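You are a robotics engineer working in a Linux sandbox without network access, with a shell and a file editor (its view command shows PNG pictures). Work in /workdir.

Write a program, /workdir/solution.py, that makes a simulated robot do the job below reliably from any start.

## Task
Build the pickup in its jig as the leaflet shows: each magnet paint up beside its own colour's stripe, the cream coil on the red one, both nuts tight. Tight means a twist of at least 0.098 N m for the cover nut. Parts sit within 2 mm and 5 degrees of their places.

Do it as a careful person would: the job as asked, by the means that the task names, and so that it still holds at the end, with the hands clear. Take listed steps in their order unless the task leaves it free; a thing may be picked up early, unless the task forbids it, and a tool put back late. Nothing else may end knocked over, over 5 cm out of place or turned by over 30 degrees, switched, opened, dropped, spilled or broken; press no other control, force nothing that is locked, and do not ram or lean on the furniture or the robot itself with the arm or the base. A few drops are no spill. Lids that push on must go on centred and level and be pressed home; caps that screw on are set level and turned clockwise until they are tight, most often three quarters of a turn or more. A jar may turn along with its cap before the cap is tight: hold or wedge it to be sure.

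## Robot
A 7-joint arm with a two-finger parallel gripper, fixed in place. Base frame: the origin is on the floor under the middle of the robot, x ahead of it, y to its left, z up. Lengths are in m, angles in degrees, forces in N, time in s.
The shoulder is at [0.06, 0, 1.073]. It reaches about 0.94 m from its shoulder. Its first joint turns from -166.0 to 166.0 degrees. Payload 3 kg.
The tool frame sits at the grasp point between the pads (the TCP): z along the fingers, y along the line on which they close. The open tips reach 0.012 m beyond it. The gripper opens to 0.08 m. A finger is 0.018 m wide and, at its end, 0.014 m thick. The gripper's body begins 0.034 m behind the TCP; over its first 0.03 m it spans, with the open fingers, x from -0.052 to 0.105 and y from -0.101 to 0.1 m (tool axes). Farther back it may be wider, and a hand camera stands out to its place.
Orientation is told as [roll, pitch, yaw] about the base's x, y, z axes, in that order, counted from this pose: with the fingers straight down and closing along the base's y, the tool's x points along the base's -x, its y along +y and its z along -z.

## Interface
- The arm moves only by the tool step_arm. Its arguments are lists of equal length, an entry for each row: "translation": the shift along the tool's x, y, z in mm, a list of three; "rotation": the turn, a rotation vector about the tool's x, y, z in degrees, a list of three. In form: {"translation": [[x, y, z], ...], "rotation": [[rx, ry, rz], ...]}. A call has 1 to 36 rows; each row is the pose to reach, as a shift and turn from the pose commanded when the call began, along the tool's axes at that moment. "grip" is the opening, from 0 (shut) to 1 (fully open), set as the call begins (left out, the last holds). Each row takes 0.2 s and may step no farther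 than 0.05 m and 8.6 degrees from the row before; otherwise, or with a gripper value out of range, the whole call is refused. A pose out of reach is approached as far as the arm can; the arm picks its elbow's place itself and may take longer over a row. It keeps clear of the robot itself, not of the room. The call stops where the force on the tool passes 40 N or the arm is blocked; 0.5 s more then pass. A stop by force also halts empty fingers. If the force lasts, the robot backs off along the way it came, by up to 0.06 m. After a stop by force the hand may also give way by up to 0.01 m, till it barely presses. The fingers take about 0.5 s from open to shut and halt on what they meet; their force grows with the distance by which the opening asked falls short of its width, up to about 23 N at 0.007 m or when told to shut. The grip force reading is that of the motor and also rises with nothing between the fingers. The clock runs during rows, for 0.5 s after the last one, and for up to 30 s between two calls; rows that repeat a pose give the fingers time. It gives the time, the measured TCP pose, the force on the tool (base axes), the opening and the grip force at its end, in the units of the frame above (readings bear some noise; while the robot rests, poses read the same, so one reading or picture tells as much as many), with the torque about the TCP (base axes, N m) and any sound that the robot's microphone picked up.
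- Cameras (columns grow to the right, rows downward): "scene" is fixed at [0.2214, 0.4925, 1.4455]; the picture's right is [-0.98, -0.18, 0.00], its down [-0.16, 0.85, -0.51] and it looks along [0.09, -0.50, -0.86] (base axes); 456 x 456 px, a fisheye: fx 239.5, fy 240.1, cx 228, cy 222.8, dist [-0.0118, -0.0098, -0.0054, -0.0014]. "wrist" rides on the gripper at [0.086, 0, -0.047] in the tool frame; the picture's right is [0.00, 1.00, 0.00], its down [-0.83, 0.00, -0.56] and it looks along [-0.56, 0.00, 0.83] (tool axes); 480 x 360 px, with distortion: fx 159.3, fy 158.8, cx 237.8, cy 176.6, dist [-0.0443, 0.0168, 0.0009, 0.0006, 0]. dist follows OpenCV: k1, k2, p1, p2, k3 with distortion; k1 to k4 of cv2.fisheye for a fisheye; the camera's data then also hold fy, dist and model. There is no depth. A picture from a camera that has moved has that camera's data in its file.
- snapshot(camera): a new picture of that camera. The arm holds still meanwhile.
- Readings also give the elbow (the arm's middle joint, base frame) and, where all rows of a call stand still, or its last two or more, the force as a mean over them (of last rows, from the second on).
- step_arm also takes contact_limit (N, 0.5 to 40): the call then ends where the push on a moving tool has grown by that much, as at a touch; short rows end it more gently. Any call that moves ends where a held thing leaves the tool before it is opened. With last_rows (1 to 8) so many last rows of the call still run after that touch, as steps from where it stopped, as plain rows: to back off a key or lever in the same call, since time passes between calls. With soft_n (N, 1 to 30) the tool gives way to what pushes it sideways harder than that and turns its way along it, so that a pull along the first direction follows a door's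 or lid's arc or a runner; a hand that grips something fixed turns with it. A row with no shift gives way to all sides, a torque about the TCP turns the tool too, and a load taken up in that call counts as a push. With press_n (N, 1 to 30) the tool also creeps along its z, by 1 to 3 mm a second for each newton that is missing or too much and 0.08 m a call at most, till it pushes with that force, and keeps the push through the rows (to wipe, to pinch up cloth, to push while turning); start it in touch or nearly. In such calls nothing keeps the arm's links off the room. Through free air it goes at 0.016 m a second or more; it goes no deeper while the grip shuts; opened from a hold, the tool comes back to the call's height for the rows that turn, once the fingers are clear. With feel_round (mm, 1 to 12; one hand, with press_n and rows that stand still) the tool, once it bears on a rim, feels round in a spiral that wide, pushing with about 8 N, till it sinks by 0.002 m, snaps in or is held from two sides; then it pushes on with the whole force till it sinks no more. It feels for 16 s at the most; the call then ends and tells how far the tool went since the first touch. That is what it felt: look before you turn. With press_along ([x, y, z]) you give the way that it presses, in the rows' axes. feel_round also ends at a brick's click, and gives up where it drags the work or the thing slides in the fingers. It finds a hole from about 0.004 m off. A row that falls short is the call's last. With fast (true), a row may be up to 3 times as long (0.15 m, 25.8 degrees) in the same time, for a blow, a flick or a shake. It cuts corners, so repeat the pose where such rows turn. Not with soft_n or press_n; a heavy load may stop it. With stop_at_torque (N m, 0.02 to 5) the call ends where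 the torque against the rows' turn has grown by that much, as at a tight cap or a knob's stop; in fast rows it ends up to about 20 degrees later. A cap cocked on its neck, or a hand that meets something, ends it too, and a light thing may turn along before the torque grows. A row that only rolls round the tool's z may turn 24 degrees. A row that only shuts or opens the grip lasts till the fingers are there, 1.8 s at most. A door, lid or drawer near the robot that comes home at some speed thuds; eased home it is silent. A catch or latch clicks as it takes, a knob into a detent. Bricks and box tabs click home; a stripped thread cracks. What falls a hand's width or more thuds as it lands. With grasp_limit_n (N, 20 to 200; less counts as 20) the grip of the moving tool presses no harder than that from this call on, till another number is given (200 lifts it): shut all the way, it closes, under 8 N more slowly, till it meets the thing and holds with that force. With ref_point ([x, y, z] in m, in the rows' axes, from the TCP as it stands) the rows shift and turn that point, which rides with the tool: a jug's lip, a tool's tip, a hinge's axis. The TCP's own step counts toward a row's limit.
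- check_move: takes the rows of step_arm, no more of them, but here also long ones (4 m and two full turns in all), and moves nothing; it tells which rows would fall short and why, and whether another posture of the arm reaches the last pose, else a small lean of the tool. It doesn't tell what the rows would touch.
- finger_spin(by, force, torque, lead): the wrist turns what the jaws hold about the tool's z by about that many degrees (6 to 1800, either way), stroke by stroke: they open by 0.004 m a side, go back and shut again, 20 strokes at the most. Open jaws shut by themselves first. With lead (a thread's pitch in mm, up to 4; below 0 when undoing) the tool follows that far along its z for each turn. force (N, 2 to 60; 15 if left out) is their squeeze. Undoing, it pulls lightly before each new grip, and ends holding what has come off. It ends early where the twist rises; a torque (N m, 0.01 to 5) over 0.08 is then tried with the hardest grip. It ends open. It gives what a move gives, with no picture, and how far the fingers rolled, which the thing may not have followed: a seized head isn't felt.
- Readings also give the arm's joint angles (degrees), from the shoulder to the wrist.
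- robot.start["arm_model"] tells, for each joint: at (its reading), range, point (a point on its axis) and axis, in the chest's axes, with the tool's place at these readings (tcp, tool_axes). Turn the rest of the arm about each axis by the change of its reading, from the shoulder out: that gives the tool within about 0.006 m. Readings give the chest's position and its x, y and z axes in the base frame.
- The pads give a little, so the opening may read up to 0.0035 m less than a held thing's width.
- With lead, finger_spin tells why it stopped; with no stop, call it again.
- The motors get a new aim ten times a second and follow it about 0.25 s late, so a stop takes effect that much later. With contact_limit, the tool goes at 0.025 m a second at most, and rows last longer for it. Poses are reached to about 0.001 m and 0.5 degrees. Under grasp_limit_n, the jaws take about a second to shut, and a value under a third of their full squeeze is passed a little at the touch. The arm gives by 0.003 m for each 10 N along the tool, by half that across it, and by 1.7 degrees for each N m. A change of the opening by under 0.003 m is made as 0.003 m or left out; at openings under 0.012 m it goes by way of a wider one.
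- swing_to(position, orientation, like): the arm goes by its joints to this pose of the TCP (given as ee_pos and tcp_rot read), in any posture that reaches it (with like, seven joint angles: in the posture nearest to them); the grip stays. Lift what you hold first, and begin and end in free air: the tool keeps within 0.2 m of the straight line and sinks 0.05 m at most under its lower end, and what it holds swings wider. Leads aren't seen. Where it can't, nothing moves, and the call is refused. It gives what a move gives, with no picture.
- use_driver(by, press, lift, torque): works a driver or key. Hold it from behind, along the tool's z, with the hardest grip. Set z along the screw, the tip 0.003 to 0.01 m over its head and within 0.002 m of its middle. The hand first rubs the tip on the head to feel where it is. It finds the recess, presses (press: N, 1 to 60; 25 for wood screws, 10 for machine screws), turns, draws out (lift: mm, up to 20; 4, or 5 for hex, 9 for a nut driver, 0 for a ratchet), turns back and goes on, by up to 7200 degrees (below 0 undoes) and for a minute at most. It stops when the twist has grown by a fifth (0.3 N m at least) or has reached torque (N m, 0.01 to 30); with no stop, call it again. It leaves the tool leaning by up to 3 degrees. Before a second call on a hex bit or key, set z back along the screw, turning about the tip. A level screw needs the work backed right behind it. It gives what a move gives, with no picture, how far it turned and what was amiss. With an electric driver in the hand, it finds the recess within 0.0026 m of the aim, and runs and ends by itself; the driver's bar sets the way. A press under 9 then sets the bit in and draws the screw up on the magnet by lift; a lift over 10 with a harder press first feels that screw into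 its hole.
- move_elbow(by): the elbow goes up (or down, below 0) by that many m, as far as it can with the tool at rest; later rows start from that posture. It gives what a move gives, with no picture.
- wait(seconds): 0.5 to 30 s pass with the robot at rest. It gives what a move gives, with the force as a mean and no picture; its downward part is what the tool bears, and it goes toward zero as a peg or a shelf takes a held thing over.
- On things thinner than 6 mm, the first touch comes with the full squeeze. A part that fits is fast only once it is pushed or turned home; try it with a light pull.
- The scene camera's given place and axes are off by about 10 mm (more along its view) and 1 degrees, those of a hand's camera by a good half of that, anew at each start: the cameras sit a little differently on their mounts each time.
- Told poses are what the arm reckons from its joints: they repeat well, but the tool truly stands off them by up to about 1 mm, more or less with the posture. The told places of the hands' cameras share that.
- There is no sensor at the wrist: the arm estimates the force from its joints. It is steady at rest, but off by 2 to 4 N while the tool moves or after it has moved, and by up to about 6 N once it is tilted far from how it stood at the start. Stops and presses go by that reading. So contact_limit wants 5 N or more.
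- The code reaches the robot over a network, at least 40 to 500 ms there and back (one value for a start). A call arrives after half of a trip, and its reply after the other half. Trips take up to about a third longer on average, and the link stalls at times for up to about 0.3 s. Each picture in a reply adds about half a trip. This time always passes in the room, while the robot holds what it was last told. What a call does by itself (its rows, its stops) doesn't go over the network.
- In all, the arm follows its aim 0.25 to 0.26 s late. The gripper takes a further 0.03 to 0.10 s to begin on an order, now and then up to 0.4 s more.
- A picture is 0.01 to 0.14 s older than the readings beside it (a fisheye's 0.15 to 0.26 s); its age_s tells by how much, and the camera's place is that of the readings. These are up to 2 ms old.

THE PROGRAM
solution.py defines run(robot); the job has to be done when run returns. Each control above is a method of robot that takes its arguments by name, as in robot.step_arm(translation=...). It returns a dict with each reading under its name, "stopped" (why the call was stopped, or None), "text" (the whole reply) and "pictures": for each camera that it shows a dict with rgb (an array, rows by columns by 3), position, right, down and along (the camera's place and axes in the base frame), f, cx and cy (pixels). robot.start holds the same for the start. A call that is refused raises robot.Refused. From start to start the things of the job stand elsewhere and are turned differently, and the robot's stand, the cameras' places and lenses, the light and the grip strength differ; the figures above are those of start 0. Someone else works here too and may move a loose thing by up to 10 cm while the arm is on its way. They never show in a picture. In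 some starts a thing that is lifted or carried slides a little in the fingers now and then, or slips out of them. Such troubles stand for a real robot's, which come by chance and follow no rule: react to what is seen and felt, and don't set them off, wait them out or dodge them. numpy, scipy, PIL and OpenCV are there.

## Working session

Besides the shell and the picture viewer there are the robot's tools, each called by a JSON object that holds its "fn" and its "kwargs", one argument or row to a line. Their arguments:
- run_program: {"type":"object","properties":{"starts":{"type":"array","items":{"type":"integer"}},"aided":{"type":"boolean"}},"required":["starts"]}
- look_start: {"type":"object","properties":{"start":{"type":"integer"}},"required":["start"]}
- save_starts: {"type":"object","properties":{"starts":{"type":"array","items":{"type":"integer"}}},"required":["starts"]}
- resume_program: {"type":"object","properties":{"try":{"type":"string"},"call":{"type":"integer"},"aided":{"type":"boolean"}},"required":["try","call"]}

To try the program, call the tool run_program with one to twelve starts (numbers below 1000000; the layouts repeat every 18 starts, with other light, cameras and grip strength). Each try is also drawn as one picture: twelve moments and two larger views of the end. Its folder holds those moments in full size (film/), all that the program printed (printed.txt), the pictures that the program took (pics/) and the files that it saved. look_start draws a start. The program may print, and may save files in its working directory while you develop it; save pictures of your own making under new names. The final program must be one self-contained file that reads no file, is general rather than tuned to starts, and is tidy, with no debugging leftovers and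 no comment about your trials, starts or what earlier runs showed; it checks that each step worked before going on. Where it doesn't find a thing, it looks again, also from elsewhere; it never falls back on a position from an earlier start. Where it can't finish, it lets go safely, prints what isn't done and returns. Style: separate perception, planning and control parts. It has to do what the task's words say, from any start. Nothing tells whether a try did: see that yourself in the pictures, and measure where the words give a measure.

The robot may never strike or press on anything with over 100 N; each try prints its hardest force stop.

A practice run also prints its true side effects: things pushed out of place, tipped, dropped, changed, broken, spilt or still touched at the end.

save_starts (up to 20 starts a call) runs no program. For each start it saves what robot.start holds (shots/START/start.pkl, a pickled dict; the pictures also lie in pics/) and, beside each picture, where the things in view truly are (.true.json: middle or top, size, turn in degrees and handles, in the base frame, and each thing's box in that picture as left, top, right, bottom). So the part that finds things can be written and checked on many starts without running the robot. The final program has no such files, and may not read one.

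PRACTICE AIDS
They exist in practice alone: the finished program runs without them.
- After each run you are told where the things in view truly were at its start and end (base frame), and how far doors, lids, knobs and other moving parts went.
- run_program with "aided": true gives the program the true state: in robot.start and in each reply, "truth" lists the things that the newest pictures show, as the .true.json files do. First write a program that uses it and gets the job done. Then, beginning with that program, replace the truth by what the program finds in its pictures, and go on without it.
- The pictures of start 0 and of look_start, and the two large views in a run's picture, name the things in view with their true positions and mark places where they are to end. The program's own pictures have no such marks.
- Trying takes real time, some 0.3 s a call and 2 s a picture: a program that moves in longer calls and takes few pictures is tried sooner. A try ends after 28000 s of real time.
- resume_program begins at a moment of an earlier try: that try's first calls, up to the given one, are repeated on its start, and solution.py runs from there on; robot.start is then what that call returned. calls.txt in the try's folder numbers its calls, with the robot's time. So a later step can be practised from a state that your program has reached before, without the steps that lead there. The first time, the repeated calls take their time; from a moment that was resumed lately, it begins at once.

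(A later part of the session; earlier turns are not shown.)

```bash
cd /workdir && ls && wc -l src/*.py && cat bld.sh mk.sh drop.py && cat dbg.py
```

```text
base.py
bld.sh
cal.pkl
cal1.py
crop.py
data.py
dbg.py
dims.py
drop.py
ed.py
fk.py
geo.py
lg.py
lib0.py
m.py
mk.sh
o0.txt
o1.txt
old
old_p5.py
pics
recal.py
runs
sheet.py
shots
solution.py
src
src_v1
src_v2
start0
t1.py
t10.py
t11.py
t12.py
t13.py
t14.py
t15.py
t16.py
t17.py
t18.py
t19.py
t2.py
t20.py
t21.py
t22.py
t23.py
t24.py
t3.py
t30.py
t31.py
t32.py
t33.py
t34.py
t35.py
t36.py
t37.py
t38.py
t39.py
t4.py
t40.py
t41.py
t5.py
t6.py
t7.py
t8.py
t9.py
tr.sh
v
x1.npy
x3.npy
   101 src/p1_camera.py
   163 src/p2_view.py
   149 src/p3_edges.py
    71 src/p4_jig.py
   191 src/p5_parts.py
   210 src/p6_find.py
   202 src/p6_lost.py
   382 src/p7_plan.py
   187 src/p8_arm.py
   473 src/p9_job.py
    14 src/x_find.py
     1 src/x_mount.py
    18 src/x_nut.py
    93 src/x_phys.py
    39 src/x_survey.py
    28 src/x_t.py
    22 src/x_unhook.py
  2344 total
#!/bin/sh
cd /workdir; sh mk.sh; cat m.py dbg.py "$@" > solution.py
#!/bin/sh
cd /workdir; cat src/p[0-9]_*.py > m.py
DROP.update({POLE:0.5,NUT:1,RED_MAGNET:1,BLUE_MAGNET:1,BLACK_COIL:1,CREAM_COIL:1,BASEPLATE:1,COVER:1})
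_stock=Job.take_stock
def stock(j):
    if j.survey and not j.lacking() and 'dropped' in NOTES[-1]: return
    _stock(j)
Job.take_stock=stock

# ---------------- development only
import pickle, time, traceback, functools
LOG=[]; EVENTS=[]; STACK=[]
NAME={BASEPLATE:'baseplate',RED_MAGNET:'red magnet',BLUE_MAGNET:'blue magnet',CREAM_COIL:'cream coil',BLACK_COIL:'black coil',COVER:'pickup cover',REST:'magnet rest',HOLDER:'pole holder',NUT:'cover nut',POLE:'pole piece',LYING_POLE:'pole piece'}
class Tap:
    def __init__(s,robot): s.r=robot; s.start=robot.start; s.Refused=robot.Refused; s.last=robot.start; s.n=0
    def __getattr__(s,name):
        f=getattr(s.r,name)
        def g(**kw):
            r=f(**kw)
            if name!='check_move': s.n+=1
            if name=='snapshot':
                p=dict(r['pictures'][kw['camera']]); j=JOB[0]
                ok,p['rgb']=cv2.imencode('.png',p['rgb'])
                p.update(tag='/'.join(STACK),truth=r.get('truth'),gap=s.last['finger_gap'],call=s.n,time=s.last['time_s'],aim=(j.arm.pose.p,j.arm.pose.R),load=j.arm.load and (j.arm.load.kind.name,j.arm.load.pose.p,j.arm.load.pose.R),step=len(j.built),joints=s.last['joint angles']); LOG.append(p)
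                if j.arm.load and p['truth']: inhand(j,View(r['pictures']['wrist'],j.arm.mount),p['truth'])
            elif 'ee_pos' in r:
                if 'left the tool' in (r['stopped'] or ''): NOTES.append('SLIP %s step %d'%(JOB[0].arm.load and JOB[0].arm.load.kind.name,len(JOB[0].built))); say('SLIP at',(JOB[0].jig.local(r['ee_pos'])*1000).round(),'from',(JOB[0].jig.local(s.last['ee_pos'])*1000).round(),'dt %.1f'%(r['time_s']-s.last['time_s']),'rows',len(kw['translation']))
                s.last=r
                extra=[l[:200] for l in r['text'].split('\n') if not l.startswith(('time_s','ee_pos','tcp_rot','ft_force','wrist_t','finger_gap','grip_f','joint a','elbow','chest','truth','stopped in row','joints allow','mean','ft_')) and l.strip()]
                if r['stopped'] or extra: say('  !',name,(r['stopped'] or '')[:70],'F',r['ft_force'],'gap',r['finger_gap'],extra)
            return r
        return g
JOB=[None]
import builtins
TRACE=open('trace.txt','w')
def say(*a): builtins.print(f'[{TAP[0].n}|{len(LOG)-1}]'+' '*len(STACK),*a,file=TRACE,flush=True)
NOTES=[]
def print(*a): say(*a); NOTES.append(' '.join(map(str,a)))
TAP=[None]
def middle(pose,kind): return pose.at([0,0,kind.size[2]*MM/2])
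def nearest(kind,p,truth):
    c=[t for t in truth or [] if t['name']==NAME[kind]]
    return min(c,key=lambda t:np.linalg.norm(np.array(t['centre'])-p)) if c else None
def inhand(j,view,truth):
    w=view.tool@j.arm.load.pose; t=nearest(j.arm.load.kind,middle(w,j.arm.load.kind),truth)
    if t: say('  held',j.arm.load.kind.name,(view.tool.R.T@(t['centre']-middle(w,j.arm.load.kind))*1000).round(1),'tilt',t['tilt'],'vs',round(w.tilt),'' if j.arm.load.kind.small else 'yaw %.0f'%wrap(t['yaw']-w.yaw))
def traced(cls,name):
    f=getattr(cls,name)
    @functools.wraps(f)
    def g(*a,**k):
        d=[x.kind.name+(str((JOB[0].jig.local(x.pose.p)*1000).round())+'b%.2f'%x.belief if isinstance(x,Thing) else str(x.at)) for x in a if isinstance(x,(Thing,Seat))]
        if name not in('lower','inspect','take','let_go','look','look_over_work','touch','wring','look_round','search','feels_seated','pick'): say(name,*d)
        STACK.append(name)
        try: r=f(*a,**k)
        finally: STACK.pop()
        if name in('lower',): say(name,'off',((r.tool.p-a[1].p)*1000).round(2))
        if name in('touch','wring'): say(name,round(r,1))
        if name=='take': say('  gap',a[0].arm.gap,'grasp',(a[2].p*1000).round(1),'tilt',round(a[2].tilt))
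        if name=='look_over_bench':
            j=a[0]; say([(t.kind.name[:5],*map(int,(j.jig.local(t.pose.p)*1000).round()),round(t.belief,2)) for t in j.survey.loose])
            EVENTS.append(('survey',len(LOG),j.survey.ground.astype(np.float32),j.survey.front,[(t.kind.name,t.pose.p,t.pose.R,t.belief) for t in j.survey.things]))
        if name=='measure_jig': j=a[0]; say('jig',j.jig.p,j.jig.yaw,j.arm.mount); EVENTS.append(('jig',j.arm.mount,j.jig.p,j.jig.yaw))
        return r
    setattr(cls,name,g)
for n in 'measure_jig look_over_bench inspect visit take pick set_down move_aside make_room slide fetch insert recover let_go look_over_work look_round touch search retrieve drag lift_off turn_over straighten_arm feels_seated tick_off'.split(): traced(Job,n)
for n in 'feel_in lower screw wring'.split(): traced(Arm,n)
_recognise=recognise
def recognise(thing,views):
    pose,shown=_recognise(thing,views)
    t=nearest(thing.kind,middle(pose,thing.kind),LOG[-1]['truth'])
    say('  seen',thing.kind.name,len(views),'shown %.2f'%shown,'moved',((pose.p-thing.pose.p)[:2]*1000).round(1),'%.1f'%wrap(pose.yaw-thing.pose.yaw),*(('| true',((t['centre']-middle(pose,thing.kind))*1000).round(1),'' if thing.kind.round else round(wrap(t['yaw']-pose.yaw),1),'tilt',t['tilt']) if t else ()))
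    EVENTS.append(('seen',len(LOG),len(views),thing.kind.name,thing.pose.p,thing.pose.R,pose.p,pose.R,shown,'/'.join(STACK),t))
    return pose,shown
_seated=seated_pose
def seated_pose(thing,views):
    r=_seated(thing,views)
    if 'tick_off' not in STACK or not r: say('  seated',thing.kind.name,r and ((JOB[0].jig.local(r.p)*1000).round(1),round(wrap(r.yaw-JOB[0].jig.yaw),1)))
    return r
_find=Search.find
def find(s,kind,seats=()):
    f=_find(s,kind,seats); j=JOB[0]
    EVENTS.append(('find',len(LOG),len(s.witnesses),kind.name,s.sheet.frame.p,[(t.kind.name,t.pose.p,t.pose.R,t.belief,t in j.built) for t in j.survey.things],[(p.p,p.R) for p in seats],RECORD[0],f and (f.middle.p,f.middle.R,f.paint_down)))
    tr=[t for p in LOG[-10:] for t in p['truth'] or []]
    if f:
        t=nearest(kind,f.middle.p,tr)
        say('  FOUND',kind.name,(j.jig.local(f.middle.p)*1000).round(),f.lie,'tilt',round(f.middle.tilt),'bench',f.on_bench,'down',f.paint_down,*(('| true',((t['centre']-f.middle.p)*1000).round(1),'tilt',t['tilt'],'yaw',round(wrap(t['yaw']-f.yaw,180))) if t else ()))
    else: say('  NOT FOUND',kind.name,sorted({(*map(int,(j.jig.local(t['centre'])*1000).round()),t['tilt']) for t in tr if t['name']==NAME[kind]}))
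    return f
Search.find=find
RECORD=[None]
_Record=Record
def Record(views,strays): RECORD[0]=len(LOG); return _Record(views,strays)
import os,re
START=int((re.findall(r'start(\d+)',os.getcwd()) or [0])[-1])
RNG=np.random.default_rng(START); DROPPED={}
DROP={}
_insert=Job.insert
def insert(j,seat):
    p=DROP.get(seat.kind,0) if 100<=START<1000 else 0
    if DROPPED.get(seat,0)<np.ceil(p) and RNG.random()<p-DROPPED.get(seat,0):
        DROPPED[seat]=DROPPED.get(seat,0)+1; arm=j.arm; load=arm.load
        tool=j.planner.tool_at(j.place_of(seat),seat.kind,load.pose.inverse())
        u=RNG.random()
        at=tool.p+RNG.normal(size=3)*(0.012,0.012,0) if u<0.35 else j.jig.at(RNG.uniform(-1,1,3)*(0.1,0.065,0)) if u<0.85 else (arm.pose.p+tool.p)/2
        t=Pose(np.r_[at[:2],BENCH_Z+0.03],turn('z',RNG.normal()*15)@tool.R@turn('yx',RNG.normal(size=2)*(10,6)))
        t=j.planner.above(t,Hand(arm.gap+10,arm.gap,load=load),0).lifted(RNG.uniform(0.006,0.025))
        j.travel(t); NOTES.append('DROP '+seat.kind.name); say('DROP',seat.kind.name,(j.jig.local((t@load.pose).p)*1000).round())
        arm.set_gap(arm.gap+10)
        raise Astray('dropped',load.kind,arm.pose.at(load.pose.p))
    return _insert(j,seat)
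Job.insert=insert
_follow=Arm.follow
def follow(a,poses,**o):
    start=a.pose; r=_follow(a,poses,**o)
    if not r and not a.reply['stopped']: say('  short',((a.pose.p-poses[-1].p)*1000).round(),round(a.pose.angle_to(poses[-1])),'turn',round(wrist_turn(start)),round(wrist_turn(poses[-1])),'rows',len(poses),a.reply['joint angles'],list(o))
    return r
Arm.follow=follow
def run(robot):
    np.set_printoptions(suppress=True, precision=4, linewidth=200)
    TAP[0]=Tap(robot); JOB[0]=Job(TAP[0])
    try: JOB[0].run()
    except Exception: traceback.print_exc(file=TRACE); NOTES.append('CRASH')
    finally:
        pickle.dump((LOG,EVENTS),open('log.pkl','wb'))
        from collections import Counter
        builtins.print([f'{v}x {k[:70]}' for k,v in Counter(NOTES).items()])
        builtins.print('END todo',len(JOB[0].todo),'calls',TAP[0].n,'pics',len(LOG),'t',TAP[0].last['time_s'])
```

```bash
cd /workdir && cat src/p9_job.py
```

```text
# ======================================================================================
# Control: getting to know the bench
# ======================================================================================

HIGH_Z = BENCH_Z + 0.31
OPEN_HAND = Hand(FULL_GAP / MM)

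# Tool poses round the jig that show the camera's mount: ahead and aside (m), height (m), turn and lean.
CALIBRATION_LOOKS = [(0, 0, 0.14, 0, 0), (0.05, 0, 0.085, 0, 22), (0.03, 0, 0.06, 0, 0), (-0.005, 0, 0.085, 0, -22),
                     (0.05, 0, 0.065, -90, 0), (0.02, 0, 0.1, -45, 0), (0.02, 0, 0.1, 45, 0), (0.05, 0, 0.065, 90, 0),
                     (0, 0.12, 0.145, 0, 0), (0, -0.1, 0.145, 0, 0)]
# Tool places in the bench's frame from which all of the bench is seen.
SURVEY_LOOKS = ([(x, y, 0.157) for x, way in ((-0.34, 1), (-0.14, -1), (0.06, 1), (0.25, -1))
                 for y in (-0.15, -0.01, 0.12)[::way]]
                + [(0.25, -0.15, 0.3), (0.44, -0.1, 0.3), (0.42, 0.2, 0.3), (0.25, 0.15, 0.3), (0.05, 0.04, 0.3)])
# Camera places in the bench's frame from which the work in the jig is checked.
WORK_LOOKS = [(0.09, -0.05, 0.175), (-0.03, -0.05, 0.175), (-0.03, 0.05, 0.175), (0.09, 0.05, 0.175)]


class Scout:
    """Takes the hand camera round, and keeps what is known of the bench."""

    def __init__(self, robot):
        self.arm = Arm(robot)
        self.built = []
        self.phantoms = []    # finds that a closer look didn't bear out
        self.jig = self.survey = self.planner = self.record = None

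    def travel(self, target):
        route = target and self.planner.route(self.arm.pose, target, Hand(self.arm.gap, load=self.arm.load))
        if not route:
            raise Setback("there is no free way for the hand")
        self.arm.go(route)

    def straighten_arm(self):
        """Brings the elbow back to the top, from where it drifts as the wrist turns."""
        arm, bench = self.arm, self.planner.bench
        self.travel(Pose.tool(bench.at([0, -0.05, 0.157]), bench.yaw + 90))
        arm.move(arm.pose.at_height(HIGH_Z))
        arm.reach_out(arm.pose)
        arm.move(arm.pose.at_height(BENCH_Z + 0.157))

    def find_jig(self):
        arm, tried = self.arm, []
        guesses = spot_jig(arm.snapshot()) + spot_jig(arm.snapshot("scene"))
        for _ in range(8):
            guesses = [(score, pose) for score, pose in guesses if 0.3 < flat_distance(pose.p, SHOULDER) < 0.85
                       and all(flat_distance(pose.p, place) > 0.1 for place in tried)]
            tried.append(max(guesses, key=lambda guess: guess[0])[1].p if guesses
                         else SHOULDER + 0.6 * heading(45 * len(tried)))
            way = bearing(tried[-1] - SHOULDER)
            arm.reach_out(Pose.tool(tried[-1] - 0.1 * heading(way), way).at_height(HIGH_Z))
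            arm.set_gap(FULL_GAP / MM)
            view = arm.look()
            seen = spot_jig(view)
            score, jig = seen[0]
            jig, met = fit_pose([view], lambda eye: JIG_STRIPES, jig, (10, 10, 0, 0, 0, 5), (5, 3, 2))
            if met > 0.5 and score + met > 1.05:
                return jig
            guesses += seen
        raise Setback("the jig isn't to be seen")

    def measure_jig(self):
        arm, jig = self.arm, self.find_jig()
        ahead, views = bench_frame(jig).yaw + 90, []
        arm.move(Pose.tool(jig.p, ahead).at_height(HIGH_Z))
        for forward, aside, height, spin, lean in CALIBRATION_LOOKS:
            place = jig.p + forward * heading(ahead + spin) + aside * heading(ahead + 90) + height * UP
            views.append(arm.look_from(Pose.tool(place, ahead + spin, lean)))
        mount, jig, misfit = calibrate(views, jig)
        if misfit > 0.6:
            raise Setback("the pictures of the jig don't agree")
        arm.mount, self.jig = mount, jig

    def look_over_bench(self, wanted):
        """Surveys the bench for the wanted kinds of parts; gives the views of the bench and of the jig."""
        bench = bench_frame(self.jig)
        if self.planner:
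            self.straighten_arm()
        views = [self.arm.look_from(Pose.tool(bench.at(place), bench.yaw + 90)) for place in SURVEY_LOOKS]
        work_views = self.look_over_work()
        self.survey = Survey(views + work_views, self.jig, self.built, wanted, self.phantoms)
        self.planner = Planner(self.survey)
        self.record = self.record or Record(work_views, self.strays())
        return views, work_views

    def look_over_work(self):
        """Views of the jig from the same four places each time, so that they can be compared."""
        arm, bench = self.arm, bench_frame(self.jig)
        tool = Pose.tool(np.zeros(3), bench.yaw + 180, 25)
        looks = [tool.shifted(bench.at(place) - tool.at(CAMERA_AT)) for place in WORK_LOOKS]
        if self.planner:
            self.travel(reachable(looks[0], 12 * MM))
        return [arm.look_from(look) for look in looks]

    def look_round(self, place):
        """Views from above, on all sides of a place."""
        views = []
        for way in range(0, 360, 60):
            if look := self.planner.overlook(place + 0.07 * heading(way), self.planner.bench.yaw + 180):
                self.travel(look)
                views.append(self.arm.look())
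        return views

    def strays(self):
        """The loose parts on the jig."""
        return [thing for thing in self.survey.loose if (np.abs(self.jig.local(thing.pose.p))[:2] < JIG.half[:2]).all()]

    def inspect(self, thing, earlier=()):
        """Takes a picture and updates the thing's pose from it; a thing that isn't there is forgotten."""
        views = [*earlier, self.arm.look()]
        pose, shown = recognise(thing, views)
        if shown < (0.35 if thing.kind.small else 0.45):
            self.survey.things.remove(thing)
            self.phantoms.append(thing)
            raise Missing(f"the {thing.kind.name} isn't where it was seen")
        thing.pose = pose
        return views

    def visit(self, thing):
        """Looks at a thing from close above it."""
        yaw = self.planner.bench.yaw + 90
        if grasp := self.planner.any_grasp(thing):
            yaw = (thing.pose @ grasp).yaw
        self.travel(self.planner.viewpoint(thing, yaw))
        return self.inspect(thing)

    def search(self, kind, place, seats=()):
        """Looks for a fallen part round a place and on the jig."""
        sheet = Sheet(Pose.level(place).at_height(BENCH_Z), 0.2, 0.2, MM)
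        views = self.look_round(sheet.frame.p)
        work_views = self.look_over_work() if flat_distance(place, self.jig.p) < 0.24 else []
        return Search(self.survey, sheet, views, work_views, self.record).find(kind, seats)


# ======================================================================================
# Control: handling the parts
# ======================================================================================

class Handler(Scout):
    """Takes parts up and sets them down."""

    def take(self, thing, grasp, views):
        """Shuts the fingers on a thing and leaves it standing."""
        handling = HANDLING[thing.kind]
        over = max(thing.top - (thing.pose @ grasp).p[2] + TIP, 0) + 14 * MM
        self.travel(self.planner.above(thing.pose @ grasp, OPEN_HAND, over))
        self.inspect(thing, views)
        tool = self.arm.grip(thing.pose @ grasp, handling.opening, (handling.width - 3.5, handling.width + 2), thing.kind.name)
        self.survey.things.remove(thing)
        return tool

    def lift(self, load):
        self.arm.load = load
        self.arm.move(self.arm.pose.lifted(12 * MM), step=4 * MM)

    def pick(self, thing, grasp, views):
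        self.lift(Thing(thing.kind, centred(self.take(thing, grasp, views).inverse() @ thing.pose, thing.kind)))

    def let_go(self, opening):
        """Opens the fingers and draws the hand up."""
        self.arm.set_gap(opening)
        self.arm.move(self.planner.above(self.arm.pose, OPEN_HAND, 30 * MM), step=0.01)
        self.arm.set_gap(FULL_GAP / MM)

    def set_down(self, tool, kind=None):
        """Sets the load on the bare bench, where it is then of the given kind."""
        arm, load = self.arm, self.arm.load
        self.travel(tool and tool.lifted(12 * MM))
        arm.look()
        ended = arm.lower(tool.lifted(-0.5 * MM), 6).tool
        if ended.p[2] > tool.p[2] + 12 * MM:
            raise Setback("something is in the way on the bench")
        middle = (ended @ load.pose).at(load.kind.half[2] * UP)
        self.survey.things.append(Thing(kind or load.kind, Pose.level(middle, (ended @ load.pose).yaw).at_height(BENCH_Z), 3.0))
        self.let_go(arm.gap + 12)

    def slide(self, rest, target):
        """Slides the magnet rest along the bench by one of its rails."""
        arm, views = self.arm, self.visit(rest)
        grasp = self.planner.any_grasp(rest)
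        if not grasp or not target:
            raise Setback("the magnet rest can't be slid")
        self.take(rest, grasp, views)
        start = arm.pose
        end = start.shifted(target.p - rest.pose.p)
        arm.follow([start.lifted(2 * MM), *line(start.lifted(2 * MM), end.lifted(2 * MM), 4 * MM), end], contact_limit=20)
        for thing in [*riders(rest, self.survey.loose), rest]:
            thing.pose = thing.pose.shifted((arm.pose.p - start.p) * (1, 1, 0))
        self.survey.things.append(rest)
        self.let_go(HANDLING[REST].opening)

    def touch(self, tool):
        """Lowers the shut fingertips onto something; tells how far over the given pose they meet it, in mm."""
        self.travel(self.planner.above(tool, OPEN_HAND, 20 * MM))
        self.arm.look()
        self.arm.set_gap(0)
        return (self.arm.lower(tool.lifted(-2.5 * MM), 6).tool.p[2] - tool.p[2]) / MM

    def drag(self, fallen):
        """Draws a fallen part along under the fingertips; gives the place where it then is."""
        tool, shift = self.planner.drag(fallen)
        if not tool:
            raise Setback(f"the hand can't get at the {fallen.kind.name}")
        self.touch(tool)
        self.arm.follow(line(self.arm.pose, self.arm.pose.shifted(shift), 2 * MM), press_n=7)
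        self.arm.aim = self.arm.reading()
        self.let_go(0)
        return fallen.middle.p + shift

    def lift_off(self, fallen):
        """Brings a fallen part to a free spot, or failing that a little way on; gives the place where it then is."""
        grasp = self.planner.rough_grasp(fallen)
        if not grasp:
            return self.drag(fallen)
        tool, width, opening = grasp
        self.travel(self.planner.above(tool, OPEN_HAND, fallen.skin[:, 2].max() + TIP + 14 * MM - tool.p[2]))
        self.arm.look()
        tool = self.arm.grip(tool, opening, (min(width, fallen.kind.half.min() / MM), opening), fallen.kind.name)
        self.lift(self.planner.rough_load(fallen, tool))
        self.set_down(self.planner.put_down(self.arm.load, fallen.middle.p))
        return self.survey.things.pop().pose.p

    def turn_over(self, fallen):
        """Turns a magnet that lies paint down end over end; gives the place where it then is."""
        magnet = fallen.thing()
        grasp, plan = self.planner.end_grasp(magnet), self.planner.somersault(magnet)
        if not grasp or not plan:
            return self.lift_off(fallen)
        (poses, spot), tool = plan, magnet.pose @ grasp
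        self.travel(self.planner.above(tool, OPEN_HAND, 20 * MM))
        self.arm.look()
        self.lift(Thing(magnet.kind, self.arm.grip(tool, 34, (18, 24), magnet.kind.name).inverse() @ magnet.pose))
        self.travel(poses[0])
        self.arm.go(poses)
        self.let_go(36)
        return spot.p


# ======================================================================================
# Control: the job
# ======================================================================================

class Job(Handler):
    """Works through the leaflet's steps, and takes up again after each setback."""

    PATIENCE = 6    # setbacks in a row

    def __init__(self, robot):
        super().__init__(robot)
        self.todo = list(BUILD)
        self.rest_home = None    # where the magnet rest stood, while it is slid away from there

    # ---- getting a part into the fingers

    def seat_for(self, thing):
        return next(seat for seat in self.todo if seat.kind is thing.kind.part)

    def next_grasp(self, thing):
        """The grasp that brings a part on its way: into its seat or, for a lying pole, onto its foot."""
        if thing.kind is LYING_POLE:
            return self.planner.scoop(thing)
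        seat = self.seat_for(thing)
        return self.planner.fitting_grasp(thing, seat, self.jig @ Pose.level(np.array(seat.at) * MM))

    def move_aside(self, thing, views=None):
        """Takes a part to a free spot, if possible one from which it can go on in one move."""
        views = views or self.visit(thing)
        grasp = self.planner.any_grasp(thing)
        if not grasp:
            return self.make_room(thing)
        self.pick(thing, grasp, views)
        self.set_down(self.planner.put_down(self.arm.load, thing.pose.p, self.next_grasp))

    def make_room(self, thing):
        rests = [rest for rest in self.survey.of_kind(REST) if riders(rest, [thing])]
        if blocker := self.planner.blocker(thing):
            self.move_aside(blocker)
        elif rests:
            self.rest_home = self.rest_home or rests[0].pose
            self.slide(rests[0], self.planner.slide(rests[0]))
        else:
            self.survey.things.remove(thing)
            self.retrieve(thing.kind.part, self.lift_off(Fallen.like(thing)))

    def clear_jig(self):
        for _ in range(12):
            if strays := self.strays():
                self.move_aside(max(strays, key=lambda thing: (bool(self.planner.any_grasp(thing)), thing.belief)))
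        if self.record.strays:
            self.record = Record(self.look_over_work(), self.strays())

    def choose(self, kind):
        """The loose part of a kind that is surest and easiest to take."""
        things = [thing for thing in self.survey.loose if thing.kind.part is kind]
        if not things:
            raise Missing(f"no {kind.name} is to be seen")
        things.sort(key=lambda thing: (thing.kind is LYING_POLE, -thing.belief))
        return next((thing for thing in things if self.next_grasp(thing)), things[0])

    def fetch(self, seat):
        """Ends with a part for the seat in the fingers, held so that it can go in."""
        for _ in range(6):
            thing = self.choose(seat.kind)
            views = self.visit(thing)
            grasp = self.next_grasp(thing)
            if not grasp:
                self.move_aside(thing, views)
                continue
            self.pick(thing, grasp, views)
            if thing.kind is seat.kind:
                return
            self.set_down(self.planner.stand_up(self.arm.load, thing.pose.p), POLE)
        raise Setback(f"the {seat.kind.name} can't be taken as its seat needs")

    # ---- putting it in

    def place_of(self, seat):
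        """The seat's pose, reckoned from the part that takes it."""
        place = (self.built[0].pose if self.built else self.jig) @ Pose.level(np.array(seat.at) * MM)
        if seat.kind is POLE:
            coil = min((thing for thing in self.built if thing.kind in COILS), key=lambda c: flat_distance(c.pose.p, place.p))
            return coil.pose @ Pose.level([seat.at[0] * MM, 0, 0])
        return place

    def insert(self, seat):
        arm = self.arm
        tool = self.planner.tool_at(self.place_of(seat), seat.kind, arm.load.pose.inverse())
        self.travel(tool.lifted(seat.hover * MM))
        view = arm.look()
        tool = tool.shifted((view.tool.p - anchored(view, self.jig).tool.p) * (1, 1, 0))
        ended = arm.lower(tool.lifted(seat.release * MM), 12 if seat.kind is POLE else 8).tool
        highest = tool.p[2] + (max(seat.release, 0) + {POLE: 3, NUT: 7}.get(seat.kind, 2)) * MM
        if ended.p[2] > highest and arm.feel_in().tool.p[2] > highest:
            raise Setback(f"the {seat.kind.name} stops short of its seat")
        if seat.kind is NUT and not arm.screw(tool, seat.opening):
            raise Astray("the nut doesn't tighten", NUT, tool.p)
        self.let_go(seat.opening)

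    def feels_seated(self, seat):
        """Whether the fingertips meet the part at the height that it has in its seat."""
        thing = Thing(seat.kind, self.place_of(seat))
        high = self.touch(self.planner.probe(thing))
        self.let_go(0)
        return -1.5 < high < 2.5

    def tick_off(self, seat, views):
        """Enters a part as built, and measures the parts that take the next ones."""
        self.todo.remove(seat)
        self.built.append(Thing(seat.kind, self.place_of(seat)))
        self.survey.things.append(self.built[-1])
        self.record = Record(views, self.strays())
        takers = {POLE: [BASEPLATE], COVER: [], NUT: []}.get(seat.kind, [BASEPLATE, *COILS])
        views = [anchored(view, self.jig) for view in views]
        for thing in self.built:
            if thing.kind in takers:
                thing.pose = seated_pose(thing, views) or thing.pose

    def do_step(self):
        seat = self.todo[0]
        if abs(self.arm.reply["joint angles"][2]) > 30:
            self.straighten_arm()
        self.clear_jig()
        self.fetch(seat)
        self.insert(seat)
        place = self.place_of(seat)
        if not self.feels_seated(seat):
            raise Astray(f"the {seat.kind.name} isn't felt in its seat", seat.kind, place.p)
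        views = self.look_over_work()
        if not seat.kind.small and not seated_pose(Thing(seat.kind, place), [anchored(view, self.jig) for view in views]):
            raise Astray(f"the {seat.kind.name} isn't seen in its seat", seat.kind, place.p)
        self.tick_off(seat, views)

    # ---- after a setback

    def open_seats(self, kind):
        """The seats whose turn it is, if they are for that kind; a nut can't drop into its seat."""
        return [seat for seat in self.todo if seat.kind is kind is self.todo[0].kind and kind is not NUT]

    def retrieve(self, kind, place):
        """Finds a part near a place and, unless it is in a seat, gets it to lie properly on the bench."""
        for _ in range(6):
            seats = self.open_seats(kind)
            fallen = self.search(kind, place, [self.place_of(seat) for seat in seats])
            if not fallen:
                return
            seat = next((seat for seat in seats if fallen.is_at(self.place_of(seat))), None)
            if seat and self.feels_seated(seat):
                return self.tick_off(seat, self.look_over_work())
            if not fallen.on_bench or fallen.to_be_tipped:
                place = self.lift_off(fallen)
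            elif kind is not POLE and fallen.lie == "sideways":
                place = self.drag(fallen)
            elif fallen.paint_down:
                place = self.turn_over(fallen)
            else:
                return self.survey.things.append(fallen.thing())

    def lacking(self):
        """The kinds of which fewer parts are known than are still needed."""
        known, needed = [thing.kind.part for thing in self.survey.loose], [seat.kind for seat in self.todo]
        return [kind for kind in dict.fromkeys(needed) if known.count(kind) < needed.count(kind)]

    def take_stock(self):
        """Surveys the bench, and searches all of it for the parts that the survey lacks."""
        views, work_views = self.look_over_bench([seat.kind for seat in self.todo])
        for kind in self.lacking():
            seats = [self.place_of(seat) for seat in self.open_seats(kind)]
            if fallen := Search(self.survey, self.survey.sheet, views, work_views, self.record).find(kind, seats):
                self.retrieve(kind, fallen.middle.p)

    def free_hand(self):
        arm = self.arm
        if arm.load:
            arm.move(arm.pose.lifted(0.02), step=5 * MM)
            self.set_down(self.planner.put_down(arm.load, arm.pose.p))
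        elif self.planner:
            self.let_go(max(arm.gap + 6, 20))

    def recover(self, setback):
        """Gets hand and bench back into a known state."""
        if isinstance(setback, Missing) and not self.lacking():
            return
        self.free_hand()
        if not self.jig:
            self.measure_jig()
        if isinstance(setback, Astray):
            self.retrieve(setback.kind.part, setback.place)
        self.take_stock()

    # ---- the whole job

    def put_rest_back(self):
        if self.rest_home and not any(seat.kind in MAGNETS for seat in self.todo):
            for rest in self.survey.of_kind(REST):
                self.slide(rest, self.rest_home)
                self.rest_home = None

    def leave(self):
        """Lets go of anything that is still held, on what is under it, and takes the hand clear."""
        arm = self.arm
        with suppress(Setback, arm.robot.Refused):
            self.free_hand()
        with suppress(Setback, arm.robot.Refused):
            if arm.load:
                arm.lower(arm.pose.lifted(BENCH_Z - arm.pose.at(arm.load.pose.p)[2]), 6)
                arm.set_gap(arm.gap + 12)
        arm.follow(line(arm.pose, arm.pose.at_height(HIGH_Z)))

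    def run(self):
        setback, in_a_row = Setback("nothing is known yet"), 0
        while self.todo and in_a_row < self.PATIENCE:
            try:
                if setback:
                    self.recover(setback)
                setback = None
                self.put_rest_back()
                if self.todo:
                    self.do_step()
                in_a_row = 0
            except (Setback, self.arm.robot.Refused) as trouble:
                print("Setback:", trouble)
                setback, in_a_row = trouble, in_a_row + 1
        self.leave()
        print("Not done: " + ", ".join(seat.kind.name for seat in self.todo) if self.todo else "The pickup is built.")
        if self.rest_home:
            print("Not done: the magnet rest isn't back in its place.")


def run(robot):
    Job(robot).run()
```

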